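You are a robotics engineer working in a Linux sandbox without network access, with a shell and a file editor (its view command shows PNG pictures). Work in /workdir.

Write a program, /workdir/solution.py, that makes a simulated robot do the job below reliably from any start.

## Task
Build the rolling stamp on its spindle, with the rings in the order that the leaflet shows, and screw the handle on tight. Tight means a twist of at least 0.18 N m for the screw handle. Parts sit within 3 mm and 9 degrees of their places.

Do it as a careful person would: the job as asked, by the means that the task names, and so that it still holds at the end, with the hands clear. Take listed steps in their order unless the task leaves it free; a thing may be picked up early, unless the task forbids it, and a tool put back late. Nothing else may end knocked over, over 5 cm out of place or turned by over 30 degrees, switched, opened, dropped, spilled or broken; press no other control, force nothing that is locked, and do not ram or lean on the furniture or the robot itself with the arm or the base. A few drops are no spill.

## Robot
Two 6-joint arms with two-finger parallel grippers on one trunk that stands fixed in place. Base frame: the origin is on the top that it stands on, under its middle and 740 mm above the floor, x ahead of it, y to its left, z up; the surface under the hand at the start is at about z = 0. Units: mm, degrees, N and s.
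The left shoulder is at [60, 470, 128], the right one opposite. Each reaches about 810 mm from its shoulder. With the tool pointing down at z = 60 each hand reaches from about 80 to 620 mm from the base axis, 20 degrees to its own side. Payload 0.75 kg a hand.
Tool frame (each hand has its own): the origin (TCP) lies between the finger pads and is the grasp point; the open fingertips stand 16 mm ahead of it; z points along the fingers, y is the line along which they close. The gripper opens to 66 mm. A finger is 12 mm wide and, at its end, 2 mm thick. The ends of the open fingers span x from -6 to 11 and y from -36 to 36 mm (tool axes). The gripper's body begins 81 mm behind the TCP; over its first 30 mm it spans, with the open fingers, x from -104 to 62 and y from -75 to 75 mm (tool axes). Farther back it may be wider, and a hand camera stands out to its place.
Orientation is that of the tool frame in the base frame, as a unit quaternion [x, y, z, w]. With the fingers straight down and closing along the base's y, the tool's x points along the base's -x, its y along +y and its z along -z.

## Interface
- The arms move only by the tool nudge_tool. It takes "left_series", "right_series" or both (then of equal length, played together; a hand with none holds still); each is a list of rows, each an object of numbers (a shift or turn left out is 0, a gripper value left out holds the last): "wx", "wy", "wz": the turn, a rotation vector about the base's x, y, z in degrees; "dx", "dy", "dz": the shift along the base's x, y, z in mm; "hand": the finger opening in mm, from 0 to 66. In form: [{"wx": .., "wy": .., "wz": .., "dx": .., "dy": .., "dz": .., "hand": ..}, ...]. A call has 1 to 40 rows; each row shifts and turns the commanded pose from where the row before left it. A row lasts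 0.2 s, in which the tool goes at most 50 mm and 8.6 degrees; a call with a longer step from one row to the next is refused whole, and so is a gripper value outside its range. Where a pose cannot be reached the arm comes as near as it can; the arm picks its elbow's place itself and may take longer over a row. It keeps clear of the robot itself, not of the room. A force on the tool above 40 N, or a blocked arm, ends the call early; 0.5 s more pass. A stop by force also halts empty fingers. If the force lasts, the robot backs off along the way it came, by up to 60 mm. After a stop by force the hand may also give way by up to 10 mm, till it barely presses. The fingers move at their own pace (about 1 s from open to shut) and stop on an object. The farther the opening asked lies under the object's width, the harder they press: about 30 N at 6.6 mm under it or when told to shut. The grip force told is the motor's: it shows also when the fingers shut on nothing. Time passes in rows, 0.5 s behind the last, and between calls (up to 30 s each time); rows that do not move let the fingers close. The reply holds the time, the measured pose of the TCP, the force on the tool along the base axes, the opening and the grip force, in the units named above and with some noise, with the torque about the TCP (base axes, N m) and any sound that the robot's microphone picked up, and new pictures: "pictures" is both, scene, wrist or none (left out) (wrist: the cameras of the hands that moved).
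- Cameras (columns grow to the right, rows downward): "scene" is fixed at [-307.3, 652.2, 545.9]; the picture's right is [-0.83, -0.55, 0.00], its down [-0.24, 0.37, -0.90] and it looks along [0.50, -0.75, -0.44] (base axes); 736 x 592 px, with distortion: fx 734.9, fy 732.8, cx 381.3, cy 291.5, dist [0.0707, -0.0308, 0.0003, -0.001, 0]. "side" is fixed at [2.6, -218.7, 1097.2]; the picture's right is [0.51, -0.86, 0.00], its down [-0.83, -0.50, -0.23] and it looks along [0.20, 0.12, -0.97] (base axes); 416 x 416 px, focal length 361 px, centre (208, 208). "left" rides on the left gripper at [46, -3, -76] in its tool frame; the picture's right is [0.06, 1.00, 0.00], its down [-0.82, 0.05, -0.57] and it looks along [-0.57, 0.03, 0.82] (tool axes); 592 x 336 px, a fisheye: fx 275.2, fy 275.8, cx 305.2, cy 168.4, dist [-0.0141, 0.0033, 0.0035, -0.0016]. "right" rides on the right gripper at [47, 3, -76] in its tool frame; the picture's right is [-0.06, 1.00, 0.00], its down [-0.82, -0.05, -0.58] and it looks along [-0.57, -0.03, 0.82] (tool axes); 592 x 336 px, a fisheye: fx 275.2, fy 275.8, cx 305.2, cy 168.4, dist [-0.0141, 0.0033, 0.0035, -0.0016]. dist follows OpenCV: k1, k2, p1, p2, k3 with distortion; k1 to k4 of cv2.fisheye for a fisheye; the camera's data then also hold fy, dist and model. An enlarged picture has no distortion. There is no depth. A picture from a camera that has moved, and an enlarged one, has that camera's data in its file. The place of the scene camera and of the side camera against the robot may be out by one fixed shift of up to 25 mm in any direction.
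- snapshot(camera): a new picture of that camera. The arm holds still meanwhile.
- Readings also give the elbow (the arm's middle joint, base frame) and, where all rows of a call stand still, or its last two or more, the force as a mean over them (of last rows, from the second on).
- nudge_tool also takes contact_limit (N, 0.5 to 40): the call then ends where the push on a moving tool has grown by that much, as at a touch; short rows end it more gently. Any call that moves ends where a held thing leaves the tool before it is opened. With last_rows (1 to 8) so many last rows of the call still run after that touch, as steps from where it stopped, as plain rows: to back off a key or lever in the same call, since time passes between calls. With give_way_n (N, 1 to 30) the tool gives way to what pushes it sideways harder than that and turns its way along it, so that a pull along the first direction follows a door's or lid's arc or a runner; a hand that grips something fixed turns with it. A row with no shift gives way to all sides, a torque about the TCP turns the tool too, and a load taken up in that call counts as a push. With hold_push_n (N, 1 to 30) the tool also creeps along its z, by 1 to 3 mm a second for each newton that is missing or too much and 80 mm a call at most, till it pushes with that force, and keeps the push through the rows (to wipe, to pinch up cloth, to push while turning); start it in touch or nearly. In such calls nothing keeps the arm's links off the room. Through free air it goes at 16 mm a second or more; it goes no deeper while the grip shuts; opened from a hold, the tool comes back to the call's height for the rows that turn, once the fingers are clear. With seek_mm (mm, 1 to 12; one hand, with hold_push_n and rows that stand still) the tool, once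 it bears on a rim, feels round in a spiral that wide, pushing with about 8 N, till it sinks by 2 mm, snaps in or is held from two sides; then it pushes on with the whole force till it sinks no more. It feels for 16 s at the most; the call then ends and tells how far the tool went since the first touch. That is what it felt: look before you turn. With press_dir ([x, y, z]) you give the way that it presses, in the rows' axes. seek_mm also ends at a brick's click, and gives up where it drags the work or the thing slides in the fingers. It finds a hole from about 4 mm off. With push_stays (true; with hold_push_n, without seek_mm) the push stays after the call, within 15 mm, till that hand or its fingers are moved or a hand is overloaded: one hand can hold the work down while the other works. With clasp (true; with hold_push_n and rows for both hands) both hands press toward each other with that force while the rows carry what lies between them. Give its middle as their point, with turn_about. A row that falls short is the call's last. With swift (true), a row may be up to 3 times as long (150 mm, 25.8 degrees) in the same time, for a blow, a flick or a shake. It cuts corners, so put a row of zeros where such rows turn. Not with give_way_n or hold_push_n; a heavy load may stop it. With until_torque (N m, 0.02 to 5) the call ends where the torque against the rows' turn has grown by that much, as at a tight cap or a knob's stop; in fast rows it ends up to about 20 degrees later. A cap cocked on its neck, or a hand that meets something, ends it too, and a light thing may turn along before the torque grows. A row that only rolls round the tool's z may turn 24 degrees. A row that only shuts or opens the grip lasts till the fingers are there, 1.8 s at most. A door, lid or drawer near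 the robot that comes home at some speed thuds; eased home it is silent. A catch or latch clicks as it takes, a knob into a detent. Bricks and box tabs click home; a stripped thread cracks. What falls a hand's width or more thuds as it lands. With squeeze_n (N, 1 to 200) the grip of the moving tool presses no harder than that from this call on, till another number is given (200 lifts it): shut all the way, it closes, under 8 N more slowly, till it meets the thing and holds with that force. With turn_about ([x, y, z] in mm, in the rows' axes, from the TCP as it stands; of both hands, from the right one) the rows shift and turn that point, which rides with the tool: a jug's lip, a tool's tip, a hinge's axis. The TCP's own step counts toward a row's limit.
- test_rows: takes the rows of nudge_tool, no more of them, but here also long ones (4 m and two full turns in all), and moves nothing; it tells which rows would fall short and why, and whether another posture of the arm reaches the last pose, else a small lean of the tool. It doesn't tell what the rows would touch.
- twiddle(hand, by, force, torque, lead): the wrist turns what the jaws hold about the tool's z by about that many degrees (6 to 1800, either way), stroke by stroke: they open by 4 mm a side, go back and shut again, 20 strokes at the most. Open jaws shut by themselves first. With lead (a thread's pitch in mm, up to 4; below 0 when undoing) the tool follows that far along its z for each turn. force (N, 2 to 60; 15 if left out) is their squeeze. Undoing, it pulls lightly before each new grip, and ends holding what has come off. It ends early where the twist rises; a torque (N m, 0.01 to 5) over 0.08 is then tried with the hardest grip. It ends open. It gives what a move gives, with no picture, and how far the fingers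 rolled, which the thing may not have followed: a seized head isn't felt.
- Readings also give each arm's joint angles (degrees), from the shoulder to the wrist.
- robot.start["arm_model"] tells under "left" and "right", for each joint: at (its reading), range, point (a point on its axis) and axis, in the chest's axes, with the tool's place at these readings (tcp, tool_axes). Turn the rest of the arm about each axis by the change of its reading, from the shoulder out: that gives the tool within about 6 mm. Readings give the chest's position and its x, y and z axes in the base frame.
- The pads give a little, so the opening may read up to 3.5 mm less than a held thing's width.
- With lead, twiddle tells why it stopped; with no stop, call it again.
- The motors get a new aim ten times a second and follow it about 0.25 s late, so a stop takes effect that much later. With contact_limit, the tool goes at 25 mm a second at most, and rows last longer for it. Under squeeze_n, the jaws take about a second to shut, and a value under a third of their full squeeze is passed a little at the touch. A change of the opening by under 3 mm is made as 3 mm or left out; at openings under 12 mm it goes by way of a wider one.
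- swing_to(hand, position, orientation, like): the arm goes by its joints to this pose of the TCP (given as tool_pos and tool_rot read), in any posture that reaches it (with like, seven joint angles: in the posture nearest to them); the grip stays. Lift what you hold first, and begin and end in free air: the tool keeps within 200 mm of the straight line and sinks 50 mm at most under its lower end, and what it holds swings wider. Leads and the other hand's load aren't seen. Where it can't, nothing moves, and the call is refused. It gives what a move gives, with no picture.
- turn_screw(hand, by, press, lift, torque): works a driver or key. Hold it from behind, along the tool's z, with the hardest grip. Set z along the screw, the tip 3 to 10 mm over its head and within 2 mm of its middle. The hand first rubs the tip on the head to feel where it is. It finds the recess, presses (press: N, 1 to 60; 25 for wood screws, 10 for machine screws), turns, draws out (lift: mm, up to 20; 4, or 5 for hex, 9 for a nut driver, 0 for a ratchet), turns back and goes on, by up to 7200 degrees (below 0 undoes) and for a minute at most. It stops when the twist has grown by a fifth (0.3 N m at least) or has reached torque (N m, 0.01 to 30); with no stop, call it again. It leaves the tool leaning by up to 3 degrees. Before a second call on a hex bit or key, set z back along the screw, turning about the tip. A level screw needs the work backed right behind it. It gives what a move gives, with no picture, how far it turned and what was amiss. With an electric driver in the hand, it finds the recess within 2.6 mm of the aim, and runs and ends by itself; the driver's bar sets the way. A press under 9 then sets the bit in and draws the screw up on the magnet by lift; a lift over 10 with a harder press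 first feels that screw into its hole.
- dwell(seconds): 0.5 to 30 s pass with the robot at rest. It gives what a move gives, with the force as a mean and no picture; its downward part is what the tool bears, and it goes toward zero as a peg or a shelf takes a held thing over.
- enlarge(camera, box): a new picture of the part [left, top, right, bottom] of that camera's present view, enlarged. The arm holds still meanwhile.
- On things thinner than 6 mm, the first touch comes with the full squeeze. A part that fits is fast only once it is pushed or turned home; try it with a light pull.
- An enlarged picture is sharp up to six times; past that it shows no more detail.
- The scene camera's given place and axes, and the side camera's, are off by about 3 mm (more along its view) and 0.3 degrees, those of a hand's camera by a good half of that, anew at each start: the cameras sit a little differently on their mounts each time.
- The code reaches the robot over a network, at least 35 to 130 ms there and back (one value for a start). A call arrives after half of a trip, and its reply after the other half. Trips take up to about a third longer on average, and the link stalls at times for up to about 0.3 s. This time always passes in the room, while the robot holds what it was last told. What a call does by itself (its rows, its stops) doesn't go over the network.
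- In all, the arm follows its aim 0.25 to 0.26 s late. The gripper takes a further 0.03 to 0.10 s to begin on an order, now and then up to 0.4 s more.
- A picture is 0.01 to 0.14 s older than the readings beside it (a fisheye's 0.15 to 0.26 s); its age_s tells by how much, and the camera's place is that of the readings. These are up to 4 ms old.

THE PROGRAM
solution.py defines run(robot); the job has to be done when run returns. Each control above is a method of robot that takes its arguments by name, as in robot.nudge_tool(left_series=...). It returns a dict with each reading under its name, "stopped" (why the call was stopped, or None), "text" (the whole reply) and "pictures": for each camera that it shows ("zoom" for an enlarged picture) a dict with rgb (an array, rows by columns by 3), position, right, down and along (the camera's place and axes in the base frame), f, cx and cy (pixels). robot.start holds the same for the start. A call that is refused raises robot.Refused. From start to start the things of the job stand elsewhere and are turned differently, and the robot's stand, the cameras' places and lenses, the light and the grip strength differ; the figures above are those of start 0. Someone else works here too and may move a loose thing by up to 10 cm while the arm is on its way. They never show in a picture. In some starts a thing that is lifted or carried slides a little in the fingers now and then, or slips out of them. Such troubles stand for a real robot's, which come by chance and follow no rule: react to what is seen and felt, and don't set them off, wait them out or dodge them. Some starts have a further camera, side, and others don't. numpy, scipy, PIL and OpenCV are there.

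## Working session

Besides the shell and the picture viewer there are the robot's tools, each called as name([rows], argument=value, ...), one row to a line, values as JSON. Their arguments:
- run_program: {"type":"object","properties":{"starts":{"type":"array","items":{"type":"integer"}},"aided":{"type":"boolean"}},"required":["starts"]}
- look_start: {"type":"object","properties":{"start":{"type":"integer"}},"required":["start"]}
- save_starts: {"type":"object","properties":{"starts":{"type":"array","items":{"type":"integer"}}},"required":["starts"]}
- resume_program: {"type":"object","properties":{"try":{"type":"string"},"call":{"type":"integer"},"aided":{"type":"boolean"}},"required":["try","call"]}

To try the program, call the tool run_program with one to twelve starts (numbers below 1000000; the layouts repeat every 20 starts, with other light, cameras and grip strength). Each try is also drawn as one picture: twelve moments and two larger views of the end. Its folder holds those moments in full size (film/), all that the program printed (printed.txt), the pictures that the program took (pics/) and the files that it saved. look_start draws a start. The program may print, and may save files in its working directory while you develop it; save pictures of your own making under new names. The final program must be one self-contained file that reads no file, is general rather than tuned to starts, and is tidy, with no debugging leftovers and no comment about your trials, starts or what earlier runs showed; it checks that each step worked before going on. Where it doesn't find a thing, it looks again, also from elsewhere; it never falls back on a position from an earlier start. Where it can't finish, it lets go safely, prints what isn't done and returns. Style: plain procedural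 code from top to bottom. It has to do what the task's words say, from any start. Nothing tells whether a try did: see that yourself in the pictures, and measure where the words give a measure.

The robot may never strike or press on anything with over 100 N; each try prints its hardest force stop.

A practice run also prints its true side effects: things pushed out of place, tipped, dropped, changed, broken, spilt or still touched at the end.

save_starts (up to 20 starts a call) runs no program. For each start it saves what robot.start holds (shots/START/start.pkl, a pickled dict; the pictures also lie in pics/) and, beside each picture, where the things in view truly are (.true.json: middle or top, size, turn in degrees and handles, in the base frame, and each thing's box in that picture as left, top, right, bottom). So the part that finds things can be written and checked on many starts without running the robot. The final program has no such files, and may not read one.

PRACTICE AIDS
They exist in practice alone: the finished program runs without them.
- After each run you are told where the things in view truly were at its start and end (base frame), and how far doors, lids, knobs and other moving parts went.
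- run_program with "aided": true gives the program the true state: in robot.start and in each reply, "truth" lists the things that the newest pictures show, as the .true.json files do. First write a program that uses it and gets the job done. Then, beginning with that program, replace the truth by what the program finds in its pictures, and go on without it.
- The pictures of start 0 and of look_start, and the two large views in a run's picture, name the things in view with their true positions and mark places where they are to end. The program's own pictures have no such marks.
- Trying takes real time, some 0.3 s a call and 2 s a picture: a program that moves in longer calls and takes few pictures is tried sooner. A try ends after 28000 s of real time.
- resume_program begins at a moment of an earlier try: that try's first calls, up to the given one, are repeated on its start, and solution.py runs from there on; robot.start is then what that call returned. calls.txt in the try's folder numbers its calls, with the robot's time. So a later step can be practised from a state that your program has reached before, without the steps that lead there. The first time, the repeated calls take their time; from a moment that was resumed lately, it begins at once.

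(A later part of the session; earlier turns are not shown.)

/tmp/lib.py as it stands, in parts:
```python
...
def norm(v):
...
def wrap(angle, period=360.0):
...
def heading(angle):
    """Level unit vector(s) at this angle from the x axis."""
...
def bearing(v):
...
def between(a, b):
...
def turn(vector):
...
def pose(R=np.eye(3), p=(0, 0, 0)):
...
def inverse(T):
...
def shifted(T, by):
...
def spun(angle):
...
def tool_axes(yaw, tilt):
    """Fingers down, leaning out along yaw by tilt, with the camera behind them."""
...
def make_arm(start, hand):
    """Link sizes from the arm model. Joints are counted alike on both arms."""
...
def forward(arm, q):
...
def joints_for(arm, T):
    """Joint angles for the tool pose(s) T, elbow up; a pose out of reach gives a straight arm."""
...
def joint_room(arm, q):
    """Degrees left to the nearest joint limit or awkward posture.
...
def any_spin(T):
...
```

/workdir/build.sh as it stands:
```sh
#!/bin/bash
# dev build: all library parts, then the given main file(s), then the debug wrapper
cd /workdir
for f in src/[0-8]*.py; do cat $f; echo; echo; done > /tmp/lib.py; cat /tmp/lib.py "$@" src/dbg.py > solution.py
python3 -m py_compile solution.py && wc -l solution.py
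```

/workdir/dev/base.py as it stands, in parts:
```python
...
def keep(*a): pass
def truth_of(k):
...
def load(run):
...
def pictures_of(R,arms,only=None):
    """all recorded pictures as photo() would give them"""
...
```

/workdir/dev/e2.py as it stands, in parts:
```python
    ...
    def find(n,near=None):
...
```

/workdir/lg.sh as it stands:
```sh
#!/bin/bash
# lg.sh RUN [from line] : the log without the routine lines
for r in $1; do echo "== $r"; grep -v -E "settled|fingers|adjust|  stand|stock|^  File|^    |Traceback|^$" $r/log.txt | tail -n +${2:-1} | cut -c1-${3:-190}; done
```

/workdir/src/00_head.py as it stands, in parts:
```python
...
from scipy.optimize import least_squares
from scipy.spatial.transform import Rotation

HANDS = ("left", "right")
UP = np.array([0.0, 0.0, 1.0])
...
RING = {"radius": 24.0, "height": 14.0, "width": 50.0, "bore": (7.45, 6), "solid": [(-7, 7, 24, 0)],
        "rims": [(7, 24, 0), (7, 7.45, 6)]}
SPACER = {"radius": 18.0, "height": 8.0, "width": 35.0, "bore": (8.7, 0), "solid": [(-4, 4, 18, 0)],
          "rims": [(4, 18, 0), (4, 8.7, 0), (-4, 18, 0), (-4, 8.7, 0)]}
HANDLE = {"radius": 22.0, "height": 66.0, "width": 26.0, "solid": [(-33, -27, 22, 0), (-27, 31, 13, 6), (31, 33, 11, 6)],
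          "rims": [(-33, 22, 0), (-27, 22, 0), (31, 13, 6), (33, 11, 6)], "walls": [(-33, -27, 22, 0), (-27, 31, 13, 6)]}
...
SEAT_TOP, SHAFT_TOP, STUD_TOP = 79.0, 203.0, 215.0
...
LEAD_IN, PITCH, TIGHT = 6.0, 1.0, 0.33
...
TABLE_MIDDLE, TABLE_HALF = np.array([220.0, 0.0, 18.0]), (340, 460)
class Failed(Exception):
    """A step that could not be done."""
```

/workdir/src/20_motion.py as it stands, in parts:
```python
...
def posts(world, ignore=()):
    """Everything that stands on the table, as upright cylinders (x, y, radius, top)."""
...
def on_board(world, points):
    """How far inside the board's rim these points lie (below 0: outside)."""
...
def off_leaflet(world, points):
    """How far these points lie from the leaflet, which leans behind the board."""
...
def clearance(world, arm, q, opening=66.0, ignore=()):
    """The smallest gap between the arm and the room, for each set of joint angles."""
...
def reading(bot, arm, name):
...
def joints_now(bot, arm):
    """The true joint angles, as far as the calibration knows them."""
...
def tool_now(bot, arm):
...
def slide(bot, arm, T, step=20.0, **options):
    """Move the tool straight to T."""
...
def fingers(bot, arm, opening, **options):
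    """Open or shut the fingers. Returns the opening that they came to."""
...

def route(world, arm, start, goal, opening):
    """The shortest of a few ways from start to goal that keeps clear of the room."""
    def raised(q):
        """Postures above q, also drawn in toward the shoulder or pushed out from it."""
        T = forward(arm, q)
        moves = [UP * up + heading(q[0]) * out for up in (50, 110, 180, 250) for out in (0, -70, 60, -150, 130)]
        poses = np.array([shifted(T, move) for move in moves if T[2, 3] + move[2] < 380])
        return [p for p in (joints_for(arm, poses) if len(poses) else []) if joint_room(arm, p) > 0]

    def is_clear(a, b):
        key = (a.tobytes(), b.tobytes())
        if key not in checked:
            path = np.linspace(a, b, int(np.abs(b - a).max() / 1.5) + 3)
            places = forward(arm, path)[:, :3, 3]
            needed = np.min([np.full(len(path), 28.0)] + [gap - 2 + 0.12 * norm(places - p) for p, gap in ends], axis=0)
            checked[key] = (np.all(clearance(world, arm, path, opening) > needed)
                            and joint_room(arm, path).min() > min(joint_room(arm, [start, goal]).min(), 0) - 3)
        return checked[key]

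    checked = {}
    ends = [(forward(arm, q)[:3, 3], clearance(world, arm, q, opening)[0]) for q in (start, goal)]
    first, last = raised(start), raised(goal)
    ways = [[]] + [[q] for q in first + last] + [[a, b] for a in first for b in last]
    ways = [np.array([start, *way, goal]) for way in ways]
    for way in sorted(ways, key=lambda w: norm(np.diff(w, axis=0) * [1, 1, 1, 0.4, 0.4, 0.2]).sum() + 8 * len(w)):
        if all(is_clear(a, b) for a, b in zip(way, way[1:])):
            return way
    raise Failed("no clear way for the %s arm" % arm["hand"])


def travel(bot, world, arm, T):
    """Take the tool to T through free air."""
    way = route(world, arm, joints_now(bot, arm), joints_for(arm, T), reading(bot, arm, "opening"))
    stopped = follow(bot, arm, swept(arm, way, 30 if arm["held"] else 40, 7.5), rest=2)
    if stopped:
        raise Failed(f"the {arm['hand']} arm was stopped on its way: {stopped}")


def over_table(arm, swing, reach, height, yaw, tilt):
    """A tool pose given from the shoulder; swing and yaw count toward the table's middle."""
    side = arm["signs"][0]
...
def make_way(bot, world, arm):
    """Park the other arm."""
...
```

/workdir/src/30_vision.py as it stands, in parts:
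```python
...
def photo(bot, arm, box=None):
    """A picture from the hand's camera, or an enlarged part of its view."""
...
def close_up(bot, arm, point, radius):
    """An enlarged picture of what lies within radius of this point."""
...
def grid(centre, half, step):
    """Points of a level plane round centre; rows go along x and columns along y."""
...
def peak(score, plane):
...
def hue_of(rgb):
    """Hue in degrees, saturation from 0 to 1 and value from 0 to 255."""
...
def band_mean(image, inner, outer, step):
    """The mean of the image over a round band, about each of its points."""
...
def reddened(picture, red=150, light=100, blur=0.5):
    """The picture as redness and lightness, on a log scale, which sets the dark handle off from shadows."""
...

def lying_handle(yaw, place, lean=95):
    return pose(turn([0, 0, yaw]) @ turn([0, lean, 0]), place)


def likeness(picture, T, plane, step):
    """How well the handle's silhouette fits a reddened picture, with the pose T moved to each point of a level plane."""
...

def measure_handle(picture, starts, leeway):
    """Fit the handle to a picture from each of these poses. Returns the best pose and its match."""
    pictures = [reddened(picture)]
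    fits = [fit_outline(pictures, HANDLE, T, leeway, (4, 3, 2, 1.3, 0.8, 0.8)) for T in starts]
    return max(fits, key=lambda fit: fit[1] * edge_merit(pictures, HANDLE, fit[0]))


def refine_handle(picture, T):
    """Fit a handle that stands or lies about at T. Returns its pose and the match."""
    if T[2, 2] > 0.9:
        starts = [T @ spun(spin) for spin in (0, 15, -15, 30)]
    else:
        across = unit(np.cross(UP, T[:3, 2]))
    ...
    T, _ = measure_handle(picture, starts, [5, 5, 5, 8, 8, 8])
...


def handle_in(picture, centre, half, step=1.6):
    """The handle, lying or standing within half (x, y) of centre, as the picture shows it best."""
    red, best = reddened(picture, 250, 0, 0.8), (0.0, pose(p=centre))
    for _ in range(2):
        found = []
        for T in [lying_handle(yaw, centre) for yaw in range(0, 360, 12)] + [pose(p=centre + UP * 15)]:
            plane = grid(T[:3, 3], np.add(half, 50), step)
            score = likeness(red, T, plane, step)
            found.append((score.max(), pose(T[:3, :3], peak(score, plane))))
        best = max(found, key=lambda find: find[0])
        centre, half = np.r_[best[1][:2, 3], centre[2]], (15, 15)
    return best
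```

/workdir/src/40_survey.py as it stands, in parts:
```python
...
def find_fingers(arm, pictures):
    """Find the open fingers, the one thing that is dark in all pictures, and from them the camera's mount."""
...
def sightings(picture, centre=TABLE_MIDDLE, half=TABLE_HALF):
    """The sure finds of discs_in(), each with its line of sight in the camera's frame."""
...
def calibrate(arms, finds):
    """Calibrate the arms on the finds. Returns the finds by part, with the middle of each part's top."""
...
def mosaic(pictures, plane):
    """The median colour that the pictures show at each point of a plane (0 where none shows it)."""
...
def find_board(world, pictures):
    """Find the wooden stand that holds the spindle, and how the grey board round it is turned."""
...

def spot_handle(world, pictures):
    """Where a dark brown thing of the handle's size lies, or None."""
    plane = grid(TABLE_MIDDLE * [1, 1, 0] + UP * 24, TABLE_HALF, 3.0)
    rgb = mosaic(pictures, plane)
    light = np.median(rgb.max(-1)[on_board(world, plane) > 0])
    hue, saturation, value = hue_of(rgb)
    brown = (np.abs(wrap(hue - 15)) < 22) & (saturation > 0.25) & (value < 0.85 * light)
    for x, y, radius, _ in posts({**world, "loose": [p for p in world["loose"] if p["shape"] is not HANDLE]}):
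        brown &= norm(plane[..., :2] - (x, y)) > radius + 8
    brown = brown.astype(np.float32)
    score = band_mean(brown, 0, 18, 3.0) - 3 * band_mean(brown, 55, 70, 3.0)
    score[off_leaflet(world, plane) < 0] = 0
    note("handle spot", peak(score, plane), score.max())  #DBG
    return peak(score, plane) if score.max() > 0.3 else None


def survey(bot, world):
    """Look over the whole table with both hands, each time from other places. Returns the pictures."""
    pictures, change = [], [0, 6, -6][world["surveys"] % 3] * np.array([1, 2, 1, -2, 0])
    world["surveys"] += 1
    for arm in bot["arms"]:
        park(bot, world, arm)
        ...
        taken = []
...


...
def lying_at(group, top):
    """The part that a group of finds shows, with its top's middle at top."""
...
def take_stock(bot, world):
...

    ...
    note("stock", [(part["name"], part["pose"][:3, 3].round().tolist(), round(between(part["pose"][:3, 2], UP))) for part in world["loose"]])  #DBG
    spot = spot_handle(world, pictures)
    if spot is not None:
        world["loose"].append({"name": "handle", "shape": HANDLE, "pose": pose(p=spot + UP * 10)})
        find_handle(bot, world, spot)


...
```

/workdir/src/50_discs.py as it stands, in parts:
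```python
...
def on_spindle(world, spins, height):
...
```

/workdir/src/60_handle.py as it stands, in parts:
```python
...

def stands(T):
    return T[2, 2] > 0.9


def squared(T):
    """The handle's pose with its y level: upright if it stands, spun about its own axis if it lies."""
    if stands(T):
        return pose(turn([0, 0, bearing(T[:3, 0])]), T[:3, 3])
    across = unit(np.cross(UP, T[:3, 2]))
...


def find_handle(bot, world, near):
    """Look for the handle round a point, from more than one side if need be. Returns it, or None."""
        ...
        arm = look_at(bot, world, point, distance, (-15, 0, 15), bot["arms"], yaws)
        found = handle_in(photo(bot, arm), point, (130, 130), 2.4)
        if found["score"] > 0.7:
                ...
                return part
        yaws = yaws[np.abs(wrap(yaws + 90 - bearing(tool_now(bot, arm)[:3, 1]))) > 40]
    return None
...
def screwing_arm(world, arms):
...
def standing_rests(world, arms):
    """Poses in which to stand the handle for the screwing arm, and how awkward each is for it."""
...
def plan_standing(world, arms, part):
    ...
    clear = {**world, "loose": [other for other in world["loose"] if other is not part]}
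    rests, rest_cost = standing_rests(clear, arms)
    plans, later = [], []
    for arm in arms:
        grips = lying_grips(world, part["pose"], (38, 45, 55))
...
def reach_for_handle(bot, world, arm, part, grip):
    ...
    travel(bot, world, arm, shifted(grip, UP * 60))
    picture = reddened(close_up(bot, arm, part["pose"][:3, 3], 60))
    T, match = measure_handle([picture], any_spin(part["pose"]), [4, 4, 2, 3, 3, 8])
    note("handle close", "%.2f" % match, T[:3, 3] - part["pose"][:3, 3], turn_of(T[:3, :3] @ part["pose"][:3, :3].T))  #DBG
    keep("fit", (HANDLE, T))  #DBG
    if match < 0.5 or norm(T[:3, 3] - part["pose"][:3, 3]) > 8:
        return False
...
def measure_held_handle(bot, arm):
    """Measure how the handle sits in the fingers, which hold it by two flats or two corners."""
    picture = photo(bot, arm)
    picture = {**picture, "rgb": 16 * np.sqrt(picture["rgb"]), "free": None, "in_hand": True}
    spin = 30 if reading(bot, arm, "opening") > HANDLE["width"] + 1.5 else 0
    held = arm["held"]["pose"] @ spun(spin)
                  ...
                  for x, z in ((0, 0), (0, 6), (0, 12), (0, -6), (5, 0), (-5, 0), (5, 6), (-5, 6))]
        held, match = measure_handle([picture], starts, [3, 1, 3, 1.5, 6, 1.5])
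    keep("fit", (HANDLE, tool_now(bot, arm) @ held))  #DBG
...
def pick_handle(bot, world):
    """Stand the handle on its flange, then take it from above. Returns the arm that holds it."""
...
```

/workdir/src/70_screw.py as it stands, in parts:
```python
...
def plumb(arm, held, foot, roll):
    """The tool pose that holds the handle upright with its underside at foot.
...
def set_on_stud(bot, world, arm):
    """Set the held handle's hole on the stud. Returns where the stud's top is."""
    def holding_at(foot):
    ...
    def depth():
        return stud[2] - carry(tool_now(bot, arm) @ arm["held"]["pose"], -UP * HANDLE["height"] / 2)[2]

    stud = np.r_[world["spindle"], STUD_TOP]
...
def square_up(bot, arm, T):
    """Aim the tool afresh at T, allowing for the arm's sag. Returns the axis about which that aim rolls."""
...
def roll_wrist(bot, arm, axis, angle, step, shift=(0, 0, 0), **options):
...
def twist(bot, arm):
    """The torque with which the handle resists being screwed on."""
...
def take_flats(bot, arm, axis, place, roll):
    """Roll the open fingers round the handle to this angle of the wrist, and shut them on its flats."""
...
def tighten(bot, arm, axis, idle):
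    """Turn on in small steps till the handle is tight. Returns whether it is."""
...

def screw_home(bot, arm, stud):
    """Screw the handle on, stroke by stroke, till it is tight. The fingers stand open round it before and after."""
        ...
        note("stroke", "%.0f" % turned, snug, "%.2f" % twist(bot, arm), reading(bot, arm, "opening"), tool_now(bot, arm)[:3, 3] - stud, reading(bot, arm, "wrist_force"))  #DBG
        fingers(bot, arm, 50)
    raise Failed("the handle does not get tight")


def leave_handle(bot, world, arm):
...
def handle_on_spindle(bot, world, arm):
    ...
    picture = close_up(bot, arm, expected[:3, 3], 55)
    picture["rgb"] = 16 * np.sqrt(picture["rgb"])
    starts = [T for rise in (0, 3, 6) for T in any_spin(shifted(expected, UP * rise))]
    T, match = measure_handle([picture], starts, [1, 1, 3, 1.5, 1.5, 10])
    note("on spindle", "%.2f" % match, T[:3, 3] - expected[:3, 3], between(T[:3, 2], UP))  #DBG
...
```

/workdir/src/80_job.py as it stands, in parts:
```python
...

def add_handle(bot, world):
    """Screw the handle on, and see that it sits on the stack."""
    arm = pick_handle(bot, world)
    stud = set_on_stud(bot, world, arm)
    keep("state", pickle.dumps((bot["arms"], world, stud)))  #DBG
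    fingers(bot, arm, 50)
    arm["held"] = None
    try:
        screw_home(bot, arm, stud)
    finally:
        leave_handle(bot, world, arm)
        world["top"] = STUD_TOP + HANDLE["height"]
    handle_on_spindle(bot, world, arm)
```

```bash
cd /workdir && python3 - <<'EOF'
p='src/30_vision.py'; s=open(p).read()
a=s.index('def handle_in(')
s=s[:a]+'''def handle_in(picture, centre, half, step=1.6):
    """Where the picture shows the handle best within half (x, y) of centre: a score and a pose for it lying, and standing."""
    red, found = reddened(picture, 250, 0, 0.8), []
    for ways in ([lying_handle(yaw, centre) for yaw in range(0, 360, 12)], [pose(p=centre + UP * 15)]):
        near, reach = centre, half
        for _ in range(2):
            planes = [grid(np.r_[near[:2], T[2, 3]], np.add(reach, 50), step) for T in ways]
            scores = [likeness(red, pose(T[:3, :3], plane.mean((0, 1))), plane, step) for T, plane in zip(ways, planes)]
            best = np.argmax([score.max() for score in scores])
            near, reach = peak(scores[best], planes[best]), (15, 15)
        found.append((scores[best].max(), pose(ways[best][:3, :3], near)))
    return found
'''
open(p,'w').write(s)
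p='src/40_survey.py'; s=open(p).read()
a=s.index('def spot_handle('); b=s.index('def survey(')
s=s[:a]+'''def spot_handle(world, pictures):
    """The places where a dark brown thing of the handle's size lies, the likeliest first."""
    plane = grid(TABLE_MIDDLE * [1, 1, 0] + UP * 24, TABLE_HALF, 3.0)
    rgb = mosaic(pictures, plane)
    light = np.median(rgb.max(-1)[on_board(world, plane) > 0])
    hue, saturation, value = hue_of(rgb)
    brown = (np.abs(wrap(hue - 15)) < 22) & (saturation > 0.2) & (value < light)
    for x, y, radius, _ in posts(world):
        brown &= norm(plane[..., :2] - (x, y)) > radius + 8
    brown = brown.astype(np.float32)
    score = band_mean(brown, 0, 18, 3.0) - 3 * band_mean(brown, 55, 70, 3.0)
    score[(off_leaflet(world, plane) < 0) | (plane[..., 0] < -95)] = 0
    spots = []
    while score.max() > 0.2 and len(spots) < 3:
        spots.append(peak(score, plane))
        note("handle spot", spots[-1], score.max())  #DBG
        score[norm(plane - spots[-1]) < 70] = 0
    return spots


'''+s[b:]
s=s.replace('''    spot = spot_handle(world, pictures)
    if spot is not None:
        world["loose"].append({"name": "handle", "shape": HANDLE, "pose": pose(p=spot + UP * 10)})
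        find_handle(bot, world, spot)
''','''    for spot in spot_handle(world, pictures):
        if find_handle(bot, world, spot):
            break
''')
open(p,'w').write(s)
p='src/60_handle.py'; s=open(p).read()
a=s.index('        found = handle_in(photo(bot, arm)'); b=s.index('        yaws = yaws[np.abs(wrap(yaws + 90')
s=s[:a]+'''        score, T = max(handle_in(photo(bot, arm), point, (130, 130), 2.4), key=lambda find: find[0])
        if score > 0.6:
            middle = np.r_[T[:2, 3], 26.0]
            picture = close_up(bot, arm, middle, 65)
            T, match = max((refine_handle(picture, T) for _, T in handle_in(picture, middle, (15, 15))), key=lambda fit: fit[1])
            note("handle", "%.2f %.2f" % (match, score), T[:3, 3], bearing(T[:3, 2]).round(), between(T[:3, 2], UP).round(1))  #DBG
            keep("fit", (HANDLE, T))  #DBG
            if match > 0.6:
                part = {"name": "handle", "shape": HANDLE, "pose": squared(T)}
                world["loose"] = [other for other in world["loose"] if other["shape"] is not HANDLE] + [part]
                return part
'''+s[b:]
s=s.replace('''    picture = reddened(close_up(bot, arm, part["pose"][:3, 3], 60))
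    T, match = measure_handle([picture], any_spin(part["pose"]), [4, 4, 2, 3, 3, 8])
''','''    T, match = refine_handle(close_up(bot, arm, part["pose"][:3, 3], 60), part["pose"])
''')
s=s.replace("if match < 0.5 or norm(T[:3, 3] - part","if match < 0.6 or norm(T[:3, 3] - part")
s=s.replace('''    picture = photo(bot, arm)
    picture = {**picture, "rgb": 16 * np.sqrt(picture["rgb"]), "free": None, "in_hand": True}
''','''    picture = {**photo(bot, arm), "free": None, "in_hand": True}
''')
s=s.replace("measure_handle([picture], starts","measure_handle(picture, starts")
s=s.replace('''def stands(T):
    return T[2, 2] > 0.9


''','')
open(p,'w').write(s)
p='src/30_vision.py'; s=open(p).read()
s=s.replace('def lying_handle(yaw, place, lean=95):\n    return pose(turn([0, 0, yaw]) @ turn([0, lean, 0]), place)','def stands(T):\n    return T[2, 2] > 0.9\n\n\ndef lying_handle(yaw, place):\n    return pose(turn([0, 0, yaw]) @ turn([0, 95, 0]), place)')
s=s.replace('    if T[2, 2] > 0.9:\n        starts','    if stands(T):\n        starts')
open(p,'w').write(s)
p='src/70_screw.py'; s=open(p).read()
s=s.replace('''    picture["rgb"] = 16 * np.sqrt(picture["rgb"])
    starts = [T for rise in (0, 3, 6) for T in any_spin(shifted(expected, UP * rise))]
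    T, match = measure_handle([picture], starts,''','''    starts = [shifted(expected, UP * rise) @ spun(spin) for rise in (0, 3, 6) for spin in (0, 15, 30, 45)]
    T, match = measure_handle(picture, starts,''')
open(p,'w').write(s)
EOF
cat > dev/t22.py <<'EOF'
exec(open('/workdir/dev/base.py').read())
def note(*a): print('   ',*a) if a[0]=='handle spot' else None
for run in sys.argv[1:]:
    R=load(run); k=int(run.split('start')[1])
    arms=[make_arm(R['start'],h) for h in HANDS]
    P=[p for p in pictures_of(R,arms,lambda i:R['rec'][i][0]=='snapshot')][:20]
    for a in arms: find_fingers(a,[p for p in P if p['arm'] is a])
    world={'loose':[],'top':SEAT_TOP}
    G=calibrate(arms,[f for p in P for f in sightings(p)]); find_board(world,P)
    world['loose']=[lying_at(g,t) for g,t in G if len(g)>1]
    print(run,[t['centre'] for t in truth_of(k) if 'handle' in t['name']]); spot_handle(world,P)
EOF
(python3 dev/t22.py runs/019_start49 runs/019_start41 runs/011_start2[0-3] > /tmp/a.txt & python3 dev/t22.py runs/011_start2[4-9] > /tmp/b.txt; wait; cat /tmp/a.txt /tmp/b.txt)
```

```text
runs/019_start49 [[357.0, -292.0, 27.0]]
    handle spot [ 351. -298.   24.] 1.0
    handle spot [  69. -340.   24.] 0.4850362
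    handle spot [ 504. -106.   24.] 0.2425181
runs/019_start41 [[252.0, -370.0, 23.0]]
    handle spot [ 243. -376.   24.] 1.0
    handle spot [   9. -364.   24.] 0.2991955
    handle spot [ 444. -112.   24.] 0.21621078
runs/011_start20 [[350.0, -283.0, 27.0]]
    handle spot [ 354. -286.   24.] 1.0
    handle spot [102. 350.  24.] 0.2425181
    handle spot [450. -70.  24.] 0.20353982
runs/011_start21 [[252.0, -370.0, 23.0]]
    handle spot [ 231. -379.   24.] 1.0
    handle spot [   9. -358.   24.] 0.31810135
runs/011_start22 [[377.0, -257.0, 27.0]]
    handle spot [ 384. -256.   24.] 0.9909091
    handle spot [  81. -349.   24.] 0.38097346
    handle spot [450. -49.  24.] 0.23390989
runs/011_start23 [[367.0, -245.0, 27.0]]
    handle spot [ 369. -244.   24.] 0.9734513
runs/011_start24 [[405.0, -286.0, 27.0]]
    handle spot [ 405. -301.   24.] 0.9502413
    handle spot [ -81. -445.   24.] 0.21444082
    handle spot [   3. -358.   24.] 0.21238938
runs/011_start25 [[376.0, -234.0, 27.0]]
    handle spot [ 366. -241.   24.] 1.0
    handle spot [   9. -361.   24.] 0.20088497
runs/011_start26 [[442.0, -243.0, 27.0]]
    handle spot [ 453. -247.   24.] 1.0
    handle spot [ 552. -130.   24.] 0.28748995
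    handle spot [105. 359.  24.] 0.22864038
runs/011_start27 [[377.0, -273.0, 27.0]]
    handle spot [ 384. -283.   24.] 0.97727275
    handle spot [  33. -352.   24.] 0.42594528
    handle spot [ 45. 344.  24.] 0.28101367
runs/011_start28 [[488.0, -303.0, 27.0]]
    handle spot [ 489. -301.   24.] 0.9818182
    handle spot [ 123. -373.   24.] 0.32264683
    handle spot [120. 371.  24.] 0.31786
runs/011_start29 [[357.0, -292.0, 27.0]]
    handle spot [ 360. -289.   24.] 0.82300884
    handle spot [  60. -346.   24.] 0.34798872
    handle spot [-93. 128.  24.] 0.21452133
```

```bash
cd /workdir && cat dev/t13.py | head -30; python3 - <<'EOF'
p='src/20_motion.py'; s=open(p).read()
a=s.index('def route('); b=s.index('def travel(')
s=s[:a]+'''def route(world, arm, start, goal, opening):
    """The shortest way from start to goal, by raised postures, that keeps clear of the room."""
    def raised(q):
        """Postures above q, also drawn in toward the shoulder or pushed out from it."""
        T = forward(arm, q)
        moves = [UP * up + heading(q[0]) * out for up in (50, 110, 180, 250) for out in (0, -70, 60, -150, 130, -240)]
        poses = [shifted(T, move) for move in moves if T[2, 3] + move[2] < 380]
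        return [p for p in (joints_for(arm, np.array(poses)) if poses else []) if joint_room(arm, p) > 0]

    def is_clear(a, b):
        path = np.linspace(a, b, int(np.abs(b - a).max() / 1.5) + 3)
        places = forward(arm, path)[:, :3, 3]
        needed = np.min([np.full(len(path), 28.0)] + [gap - 2 + 0.12 * norm(places - p) for p, gap in ends], axis=0)
        return (np.all(clearance(world, arm, path, opening) > needed)
                and joint_room(arm, path).min() > min(joint_room(arm, [start, goal]).min(), 0) - 3)

    ends = [(forward(arm, q)[:3, 3], clearance(world, arm, q, opening)[0]) for q in (start, goal)]
    if is_clear(start, goal):
        return np.array([start, goal])
    high = [np.r_[q[0], lean, elbow, 0, 95, q[5]] for q in np.linspace(start, goal, 3) for lean, elbow in ((-20, 95), (0, 70), (20, 45))]
    stops = np.array([start, goal, *raised(start), *raised(goal), *raised((start + goal) / 2), *high])
    lengths = norm((stops[:, None] - stops) * [1, 1, 1, 0.4, 0.4, 0.2]) + 8
    clear = set()
    while True:
        total, before = dijkstra(lengths, indices=1, return_predecessors=True)
        if total[0] == np.inf:
            raise Failed(f"there is no clear way for the {arm['hand']} arm")
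        way = [0]
        while way[-1] != 1:
            way.append(before[way[-1]])
        for i, j in zip(way, way[1:]):
            if (i, j) not in clear and not is_clear(stops[i], stops[j]):
                lengths[i, j] = lengths[j, i] = np.inf
                break
            clear.add((i, j))
        else:
            return stops[way]


'''+s[b:]
open(p,'w').write(s)
p='src/00_head.py'; s=open(p).read()
s=s.replace("from scipy.spatial","from scipy.sparse.csgraph import dijkstra\nfrom scipy.spatial")
open(p,'w').write(s)
p='src/40_survey.py'; s=open(p).read()
s=s.replace("while score.max() > 0.2 and","while score.max() > 0.3 and")
open(p,'w').write(s)
EOF
cat > dev/t23.py <<'EOF'
exec(open('/workdir/dev/base.py').read())
import time
R=load('runs/019_start46'); arms=R['keep']['arms'][0][1]; arm=arms[0]
world={'loose':[],'top':79,'spindle':np.array([324.6,20]),'yaw':0,'leaflet':(0,240)}
for t in truth_of(6):
    if 'ring' in t['name'] or 'spacer' in t['name']: world['loose'].append({'name':'x','shape':RING if 'ring' in t['name'] else SPACER,'pose':pose(p=t['centre'])})
bot={'reply':[r for n,k,r in R['rec'] if 'clock' in r][-1]}
q0=joints_now(bot,arm); T1=shifted(forward(arm,np.array([-42.85,43.61,68.05,36.83,95.42,51.52])),UP*45); q1=joints_for(arm,T1)
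arm['held']={'shape':HANDLE,'pose':inverse(forward(arm,np.array([-42.85,43.61,68.05,36.83,95.42,51.52])))@pose(p=(474.6,250,42))}
print(q0,q1,clearance(world,arm,[q0,q1],25),joint_room(arm,[q0,q1]))
t=time.time(); w=route(world,arm,q0,q1,25); print(w,forward(arm,w)[:,:3,3],time.time()-t)
EOF
python3 dev/t23.py
```

```text
exec(open('/workdir/dev/base.py').read())
import time
for k in range(20):
    st=start_of(k); arms=[make_arm(st,h) for h in HANDS]; T={t['name']:t for t in truth_of(k)}
    h=T['screw handle']; P=pose(turn([0,0,h['yaw']-90])@turn([0,h['tilt'],0]),h['centre'])
    part={'name':'handle','shape':HANDLE,'pose':P}
    W={'loose':[part],'top':203,'spindle':np.array(T['stamp spindle']['centre'][:2]),'yaw':0.0,'leaflet':(T['rolling stamp leaflet']['centre'][1]-T['stamp spindle']['centre'][1],218)}
    t=time.time(); c,arm,g,rest=plan_standing(W,arms,part)
    print(k,W['spindle'],h['centre'],h['yaw']-90,'| %.0f'%c,arm['hand'],joints_for(arm,g).round(),rest[:3,3],'STAND' if stands(rest) else 'relay',joints_for(arm,rest@inverse(P)@g).round(),'%.1fs'%(time.time()-t))
[-67.9   51.46  54.48  44.76  42.67 -62.86] [-42.87  40.33  65.09  37.35 100.41  55.31] [21.56 26.  ] [14.54 22.59]
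[[-67.9   51.46  54.48  44.76  42.67 -62.86]
 [-67.95  47.08  41.52  35.15  56.08 -48.26]
 [-55.39  20.    45.     0.    95.    -3.78]
 [-42.87  40.33  65.09  37.35 100.41  55.31]] [[ 403.63 -121.04   52.32]
 [ 403.63 -121.04  162.32]
 [ 345.89   58.4   327.77]
 [ 474.24  248.13   95.83]] 0.2946023941040039
```

```bash
cd /workdir && python3 - <<'EOF'
p='src/60_handle.py'; s=open(p).read()
s=s.replace('''    rests, rest_cost = standing_rests(clear, arms)
''','''    rests, rest_cost = standing_rests(clear, arms)
    rest_cost += norm(rests[:, :3, 3] - part["pose"][:3, 3]) / 40
''')
open(p,'w').write(s)

p='src/70_screw.py'; s=open(p).read()
a=s.index('def screw_home(')
s=s[:a]+'''def screwing_grip(arm, foot, roll):
    """The tool pose on the handle whose underside is at foot, with the wrist at this angle."""
    return plumb(arm, pose(tool_axes(0, 0), -UP * 5), foot, -roll)


def screw_home(bot, arm, foot, flat):
    """Screw the handle on, stroke by stroke, till it is tight.

    The fingers stand open round it, and would meet its flats with the wrist at the angle flat.
    """
    idle, snug, axis = [0.04], False, None
    for _ in range(18):
        if axis is None:
            axis = square_up(bot, arm, screwing_grip(arm, foot, joints_now(bot, arm)[5]))
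        start = wrap(flat + 20, 60) - 20 if snug else wrap(flat + 135, 60) - 135
        take_flats(bot, arm, axis, screwing_grip(arm, foot, start)[:3, 3], start)
        if snug and tighten(bot, arm, axis, np.median(idle)):
            return
        stroke = 150 - joints_now(bot, arm)[5]
        if roll_wrist(bot, arm, axis, stroke, 7.5, axis * PITCH * stroke / 360, until_torque=0.13):
            snug, axis = True, None
        else:
            snug = twist(bot, arm) > np.median(idle) + 0.1
            idle.append(twist(bot, arm))
        flat = joints_now(bot, arm)[5]
        foot = np.r_[foot[:2], max(foot[2] - PITCH * (flat - start) / 360, SHAFT_TOP)]
        note("stroke", "%.0f" % (flat - start), snug, "%.2f" % twist(bot, arm), reading(bot, arm, "opening"), tool_now(bot, arm)[:3, 3] - foot, reading(bot, arm, "wrist_force"))  #DBG
        fingers(bot, arm, 50)
    raise Failed("the handle does not get tight")


def beside_handle(arm, foot):
    """The tool pose, toward the shoulder, from which the open fingers pass round the handle on the spindle."""
    out = bearing(foot - arm["shoulder"])
    return pose(tool_axes(out, 0), foot - heading(out) * 70 + UP * 42)


def leave_handle(bot, arm, foot):
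    """Take the fingers from round the handle on the spindle."""
    fingers(bot, arm, 66)
    axis = square_up(bot, arm, tool_now(bot, arm))
    roll_wrist(bot, arm, axis, -joints_now(bot, arm)[5], 20, rest=1)
    slide(bot, arm, beside_handle(arm, foot), step=12, rest=2)


def handle_on_spindle(bot, world, arm):
    """From beside the spindle, the pose of the handle's underside on it, or None."""
    expected = on_spindle(world, [0], SHAFT_TOP + HANDLE["height"] / 2)[0]
    picture = close_up(bot, arm, expected[:3, 3], 55)
    starts = [shifted(expected, UP * rise) @ spun(spin) for rise in (0, 3, 6) for spin in (0, 15, 30, 45)]
    T, match = measure_handle(picture, starts, [1.5, 1.5, 3, 1.5, 1.5, 10])
    note("on spindle", "%.2f" % match, T[:3, 3] - expected[:3, 3], between(T[:3, 2], UP))  #DBG
    keep("fit", (HANDLE, T))  #DBG
    return T @ pose(p=-UP * HANDLE["height"] / 2) if match > 0.55 else None
'''
s=s.replace('''    """Set the held handle's hole on the stud. Returns where the stud's top is."""''','''    """Set the held handle's hole on the stud and let go. Returns where its underside is."""''')
s=s.replace('''            return stud
''','''            fingers(bot, arm, 50)
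            arm["held"] = None
            return stud - UP * LEAD_IN
''')
open(p,'w').write(s)

p='src/80_job.py'; s=open(p).read()
a=s.index('def add_handle(')
s=s[:a]+'''def add_handle(bot, world):
    """Screw the handle on, and see that it sits on the stack."""
    arm, foot, found = screwing_arm(world, bot["arms"]), np.r_[world["spindle"], SHAFT_TOP], None
    if world["top"] > STUD_TOP:
        make_way(bot, world, arm)
        travel(bot, world, arm, beside_handle(arm, foot))
        found = handle_on_spindle(bot, world, arm)
    if found is None:
        world["top"] = min(world["top"], SHAFT_TOP)
        foot = set_on_stud(bot, world, pick_handle(bot, world))
        world["top"] = STUD_TOP + HANDLE["height"]
        flat = joints_now(bot, arm)[5]
    else:
        foot = found[:3, 3]
        slide(bot, arm, screwing_grip(arm, foot, 0), step=10)
        flat = bearing(foot - arm["shoulder"]) - bearing(found[:3, 0])
    keep("state", pickle.dumps((bot["arms"], world, foot)))  #DBG
    try:
        screw_home(bot, arm, foot, flat)
    finally:
        leave_handle(bot, arm, foot)
    found = handle_on_spindle(bot, world, arm)
    if found is None or abs(found[2, 3] - SHAFT_TOP) > 2.5:
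        raise Failed("the handle is not seen sitting on the stack")
'''
open(p,'w').write(s)
EOF
./build.sh src/90_main.py
```

```text
1860 solution.py
```

run_program(starts=[106,109,103,113])

```text
start 106: the program ran to its end; ended at 961 s after 536 calls; force stops 0; side effects: none; picture: runs/020_start106/film.png
truly, at the start (base frame, mm): red stamp ring middle [335.0, 255.0, 16.0], turned -90.0 degrees; white spacer middle [255.0, -120.0, 13.0], turned 90.0 degrees; blue stamp ring middle [266.0, 329.0, 16.0], turned -19.0 degrees; white spacer middle [161.0, -218.0, 4.0], turned 39.0 degrees; yellow stamp ring middle [424.0, 317.0, 16.0], turned -14.0 degrees; white spacer middle [335.0, -120.0, 13.0], turned 90.0 degrees; green stamp ring middle [335.0, 160.0, 16.0], turned -39.0 degrees; white spacer middle [365.0, -246.0, 13.0], turned 46.0 degrees; orange stamp ring middle [132.0, 306.0, 7.0], turned 116.0 degrees; white spacer middle [476.0, 62.0, 13.0], turned 130.0 degrees; purple stamp ring middle [467.0, 162.0, 16.0], turned 102.0 degrees; screw handle middle [442.0, -243.0, 27.0], turned -91.0 degrees; stamp spindle middle [325.0, 20.0, 114.0], turned -90.0 degrees; rolling stamp work board middle [365.0, 20.0, 25.0], turned -90.0 degrees; rolling stamp leaflet middle [641.0, -52.0, 133.0], turned -89.0 degrees
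truly, at the end (base frame, mm): red stamp ring middle [325.0, 20.0, 86.0], turned 144.0 degrees; white spacer middle [324.0, 20.0, 97.0], turned 105.0 degrees; blue stamp ring middle [325.0, 20.0, 108.0], turned -156.0 degrees; white spacer middle [325.0, 20.0, 163.0], turned -88.0 degrees; yellow stamp ring middle [325.0, 20.0, 130.0], turned 84.0 degrees; white spacer middle [325.0, 20.0, 119.0], turned -35.0 degrees; green stamp ring middle [325.0, 20.0, 152.0], turned 84.0 degrees; white spacer middle [325.0, 20.0, 185.0], turned 137.0 degrees; orange stamp ring middle [325.0, 20.0, 174.0], turned -158.0 degrees; white spacer middle [325.0, 20.0, 141.0], turned 125.0 degrees; purple stamp ring middle [325.0, 20.0, 196.0], turned 144.0 degrees; screw handle middle [325.0, 20.0, 236.0], turned 161.0 degrees
Trouble: the fingers missed the handle on the stud.
The handle is tight, with 0.40 N m.
The stamp is built.

start 109: the program ran to its end; ended at 1013 s after 571 calls; force stops 0; side effects: none; picture: runs/020_start109/film.png
truly, at the start (base frame, mm): red stamp ring middle [285.0, 205.0, 16.0], turned -90.0 degrees; white spacer middle [205.0, -170.0, 13.0], turned 90.0 degrees; blue stamp ring middle [205.0, 110.0, 16.0], turned -73.0 degrees; white spacer middle [139.0, -182.0, 9.0], turned 165.0 degrees; yellow stamp ring middle [416.0, 242.0, 16.0], turned 90.0 degrees; white spacer middle [285.0, -170.0, 13.0], turned 90.0 degrees; green stamp ring middle [285.0, 110.0, 16.0], turned -39.0 degrees; white spacer middle [34.0, -162.0, 4.0], turned -52.0 degrees; orange stamp ring middle [205.0, 205.0, 16.0], turned -22.0 degrees; white spacer middle [439.0, -134.0, 13.0], turned 158.0 degrees; purple stamp ring middle [441.0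, 67.0, 16.0], turned 54.0 degrees; screw handle middle [357.0, -292.0, 27.0], turned 135.0 degrees; stamp spindle middle [275.0, -30.0, 114.0], turned -90.0 degrees; rolling stamp work board middle [315.0, -30.0, 25.0], turned -90.0 degrees; rolling stamp leaflet middle [590.0, -30.0, 133.0], turned -90.0 degrees
truly, at the end (base frame, mm): red stamp ring middle [275.0, -29.0, 86.0], turned 27.0 degrees; white spacer middle [275.0, -30.0, 163.0], turned -159.0 degrees; blue stamp ring middle [275.0, -30.0, 108.0], turned -93.0 degrees; white spacer middle [276.0, -30.0, 97.0], turned 42.0 degrees; yellow stamp ring middle [276.0, -30.0, 130.0], turned -93.0 degrees; white spacer middle [275.0, -31.0, 119.0], turned -33.0 degrees; green stamp ring middle [275.0, -30.0, 152.0], turned -33.0 degrees; white spacer middle [276.0, -30.0, 141.0], turned -143.0 degrees; orange stamp ring middle [275.0, -30.0, 174.0], turned 87.0 degrees; white spacer middle [275.0, -30.0, 185.0], turned -115.0 degrees; purple stamp ring middle [275.0, -30.0, 196.0], turned -33.0 degrees; screw handle middle [275.0, -30.0, 236.0], turned 160.0 degrees; stamp spindle middle [275.0, -30.0, 114.0], turned -93.0 degrees
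Trouble: the spacer sits badly in the fingers.
The handle is tight, with 0.37 N m.
The stamp is built.

start 103: the program ran to its end; ended at 802 s after 503 calls; force stops 0; side effects: none; picture: runs/020_start103/film.png
truly, at the start (base frame, mm): red stamp ring middle [235.0, 255.0, 16.0], turned -90.0 degrees; white spacer middle [155.0, -120.0, 13.0], turned 90.0 degrees; blue stamp ring middle [155.0, 160.0, 16.0], turned -73.0 degrees; white spacer middle [155.0, -215.0, 13.0], turned 90.0 degrees; yellow stamp ring middle [379.0, 288.0, 16.0], turned -116.0 degrees; white spacer middle [235.0, -120.0, 13.0], turned 90.0 degrees; green stamp ring middle [235.0, 160.0, 16.0], turned -39.0 degrees; white spacer middle [98.0, -227.0, 10.0], turned 28.0 degrees; orange stamp ring middle [142.0, 314.0, 16.0], turned 115.0 degrees; white spacer middle [336.0, 69.0, 13.0], turned 20.0 degrees; purple stamp ring middle [342.0, 163.0, 16.0], turned -91.0 degrees; screw handle middle [367.0, -245.0, 27.0], turned -3.0 degrees; stamp spindle middle [225.0, 20.0, 114.0], turned -90.0 degrees; rolling stamp work board middle [265.0, 20.0, 25.0], turned -90.0 degrees; rolling stamp leaflet middle [547.0, 3.0, 133.0], turned -91.0 degrees
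truly, at the end (base frame, mm): red stamp ring middle [225.0, 20.0, 86.0], turned 147.0 degrees; white spacer middle [225.0, 21.0, 97.0], turned 88.0 degrees; blue stamp ring middle [225.0, 20.0, 108.0], turned -94.0 degrees; white spacer middle [226.0, 20.0, 141.0], turned -33.0 degrees; yellow stamp ring middle [225.0, 20.0, 130.0], turned -34.0 degrees; white spacer middle [226.0, 20.0, 119.0], turned 68.0 degrees; green stamp ring middle [225.0, 20.0, 152.0], turned 86.0 degrees; white spacer middle [225.0, 20.0, 185.0], turned 84.0 degrees; orange stamp ring middle [225.0, 20.0, 174.0], turned -155.0 degrees; white spacer middle [225.0, 20.0, 163.0], turned 115.0 degrees; purple stamp ring middle [225.0, 20.0, 196.0], turned 26.0 degrees; screw handle middle [225.0, 20.0, 236.0], turned 26.0 degrees
The handle is tight, with 0.40 N m.
The stamp is built.

start 113: the program ran to its end; ended at 794 s after 496 calls; force stops 0; side effects: none; picture: runs/020_start113/film.png
truly, at the start (base frame, mm): red stamp ring middle [335.0, 155.0, 16.0], turned -90.0 degrees; white spacer middle [255.0, -220.0, 13.0], turned 90.0 degrees; blue stamp ring middle [255.0, 60.0, 16.0], turned -73.0 degrees; white spacer middle [112.0, -257.0, 4.0], turned 153.0 degrees; yellow stamp ring middle [493.0, 153.0, 16.0], turned 13.0 degrees; white spacer middle [335.0, -220.0, 13.0], turned 90.0 degrees; green stamp ring middle [335.0, 60.0, 16.0], turned -39.0 degrees; white spacer middle [340.0, -348.0, 13.0], turned -53.0 degrees; orange stamp ring middle [233.0, 217.0, 16.0], turned -168.0 degrees; white spacer middle [501.0, 53.0, 13.0], turned 144.0 degrees; purple stamp ring middle [488.0, -63.0, 16.0], turned 67.0 degrees; screw handle middle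 [419.0, -366.0, 27.0], turned -86.0 degrees; stamp spindle middle [325.0, -80.0, 114.0], turned -90.0 degrees; rolling stamp work board middle [365.0, -80.0, 25.0], turned -90.0 degrees; rolling stamp leaflet middle [645.0, -93.0, 133.0], turned -89.0 degrees
truly, at the end (base frame, mm): red stamp ring middle [325.0, -80.0, 86.0], turned 27.0 degrees; white spacer middle [325.0, -80.0, 97.0], turned -155.0 degrees; blue stamp ring middle [325.0, -80.0, 108.0], turned -34.0 degrees; white spacer middle [325.0, -80.0, 141.0], turned -132.0 degrees; yellow stamp ring middle [325.0, -80.0, 130.0], turned -94.0 degrees; white spacer middle [325.0, -80.0, 119.0], turned -33.0 degrees; green stamp ring middle [325.0, -80.0, 152.0], turned -34.0 degrees; white spacer middle [325.0, -80.0, 163.0], turned -136.0 degrees; orange stamp ring middle [325.0, -80.0, 174.0], turned -94.0 degrees; white spacer middle [325.0, -79.0, 185.0], turned 77.0 degrees; purple stamp ring middle [325.0, -80.0, 196.0], turned 86.0 degrees; screw handle middle [325.0, -80.0, 236.0], turned 42.0 degrees; stamp spindle middle [325.0, -80.0, 114.0], turned -93.0 degrees; rolling stamp work board middle [365.0, -80.0, 25.0], turned -90.0 degrees
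The handle is tight, with 0.36 N m.
The stamp is built.
```

```bash
cd /workdir; git init -q 2>/dev/null; git add src dev/*.py build.sh lg.sh >/dev/null 2>&1; git -c user.name=me -c user.email=me@x commit -qm "first full flow" ; ./lg.sh runs/020_start106 | awk '/handle plan/{f=1} f' | grep -v "stock" | head -70; ./lg.sh runs/020_start109 | grep -B9 -A8 TROUBLE
```

```text
 350  551.8 handle plan 34.05822683262912 right [ 45.98  16.06 127.51 -95.59  34.63 130.67] [274.94 130.05  42.  ] [0. 0. 1.] [  78.12   41.31   72.14  -46.51   37.64 -111.49]
 353  561.2 handle close 0.90 [0.85 0.29 0.04] [ 0.09  0.13 -0.06]
 361  570.7 shut handle 25.1 [0.7  2.28 0.12]
 365  582.9 held handle 0.86 [-2.29  0.76 -0.35] [ 3.51 -0.43 -2.37] [-8.29  0.76  7.19] [ 0.71  0.02 -0.7 ]
 368  588.6 STOP stopped in row 2 (right hand): the force on the tool changed by as much as was asked; the commanded pose now lies on the row's line, as far along as the tool got
 374  604.4 handle 0.93 1.95 [272.22 128.97  41.61] 29.0 0.4
 378  612.8 handle close 0.94 [-0.73  0.15  0.28] [-0.09  0.27  0.67]
 385  621.2 shut handle 25.3 [ 0.21 -0.39  0.39]
 388  626.6 held handle 0.82 [-0.34  1.06  0.33] [ 0.39 -0.03 -0.17] [-0.5   1.06 -7.43] [-0.  0. -1.]
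 392  631.1 tip 0.66 [ 0.01 -0.02 -0.06] [-0.02  0.15 -0.18]
 394  633.0 held handle 0.84 [-0.    0.   -0.03] [-0.04  0.42 -0.18] [-0.5   1.07 -7.46] [-0.01  0.   -1.  ]
 398  640.5 lowered 6.6 [ 0.59 -0.95 -6.56] [-10.5, 17.0, -6.9] 1.2487529588888
 399  640.5 held handle 0.83 [-0.14  0.13  0.03] [ 0.82  0.09 -0.26] [-0.65  1.19 -7.43] [-0.01  0.02 -1.  ]
 399  640.5 depth 6.6
 402  648.3    flats [ 1.15 -1.67 -3.14] -149.4
 403  649.3    flats [ 1.22 -1.19 -5.73] -150.2
 404  650.4    flats [ 0.72 -0.5  -6.59] -150.2
 405  651.4    flats [-1.42  2.68  9.01] -149.8
 407  662.5 stroke 299 False 0.11 24.9 [-2.97  0.63 38.09] [1.1, -3.1, 8.9]
 409  667.8    flats [  0.14  -2.72 -11.78] -150.0
 410  668.9    flats [-0.43  1.14 -0.32] -150.3
 413  684.6 stroke 300 False 0.08 24.9 [-1.92  1.81 36.74] [-10.0, 15.8, -11.6]
 415  690.1    flats [0.87 0.24 0.18] -150.1
 418  704.6 stroke 300 False 0.07 25.3 [-0.13  0.43 25.31] [-7.9, 11.8, -12.8]
 420  709.9    flats [0.93 0.83 2.25] -149.6
 421  710.9    flats [ 1.01 -1.01 -6.36] -150.7
 422  711.9    flats [-0.06  1.24  3.87] -150.3
 423  713.0    flats [ 0.52  0.01 -2.89] -150.2
 426  727.7 stroke 300 False 0.07 25.3 [-1.12  0.43 27.15] [-10.1, 18.9, -13.5]
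 428  733.0    flats [-0.39  0.83  0.44] -149.4
 430  745.3 stroke 300 False 0.06 25.3 [-1.62  2.25 33.43] [-12.3, 19.6, -14.8]
 432  750.3    flats [1.02 0.15 4.1 ] -149.9
 433  751.4    flats [ 1.29 -0.89 -3.33] -150.8
 434  752.6    flats [ 1.76 -1.22 -8.29] -150.6
 435  753.7    flats [ 0.66  0.08 -7.18] -150.6
 438  765.6 stroke 300 False 0.03 25.3 [-0.94  1.02 28.01] [0.7, -1.8, -2.2]
 440  770.9    flats [-1.1  -0.29 -0.88] -150.0
 443  781.6 stroke 300 False 0.06 25.3 [-1.12  2.05 33.91] [-5.1, 8.7, -7.0]
 445  786.9    flats [-0.44 -0.22 -5.13] -150.3
 446  788.0    flats [-1.38  1.75  8.59] -150.2
 447  789.0    flats [-0.48  0.35  7.26] -150.2
 448  790.0    flats [  0.55  -2.45 -11.79] -150.7
 498  880.5 stand [325.3   20.26   0.27] 0.6286149162861492
 498  880.5 handle spot [  63. -349.   24.] 0.34392598
 501  895.3 handle 0.10 0.78 [ 221.64 -214.2    41.05] 40.0 5.6
 504  901.8 handle 0.27 0.76 [ -20.13 -358.67   26.06] 93.0 93.7
 508  914.5 handle 0.49 1.05 [ -84.09 -298.58   26.17] -0.0 92.0
 511  923.9 on spindle 0.93 [ 0.07  0.02 -0.26] 0.07839619241291564
 514  929.9    flats [ 0.28 -1.21 -8.35] -150.9
 515  930.9    flats [-1.15  0.87  7.63] -151.2
 516  932.0    flats [ 0.4  -1.09 -4.68] -151.2
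 517  933.0    flats [-0.29  0.03 -0.89] -151.2
 519  938.7 STOP stopped in row 11 (left hand): the torque grew by the amount asked; the commanded pose is now the measured one
 519  938.7 stroke 74 True 0.00 25.3 [ 0.02 -0.54 27.17] [1.7, -3.0, 3.3]
 522  942.5    flats [  1.1   -2.11 -11.85] -17.7
 523  943.5    flats [-0.77  0.94  0.68] -17.3
 525  946.0    tighten 0.08 25.3 -15.1
 526  947.2    tighten 0.28 25.3 -13.2
 527  948.5    tighten 0.33 25.3 -11.0
 528  949.7    tighten 0.40 25.3 -8.7
 533  955.3 on spindle 0.93 [ 0.36 -0.21 -0.2 ] 0.06583295010453503bash: git: command not found
```

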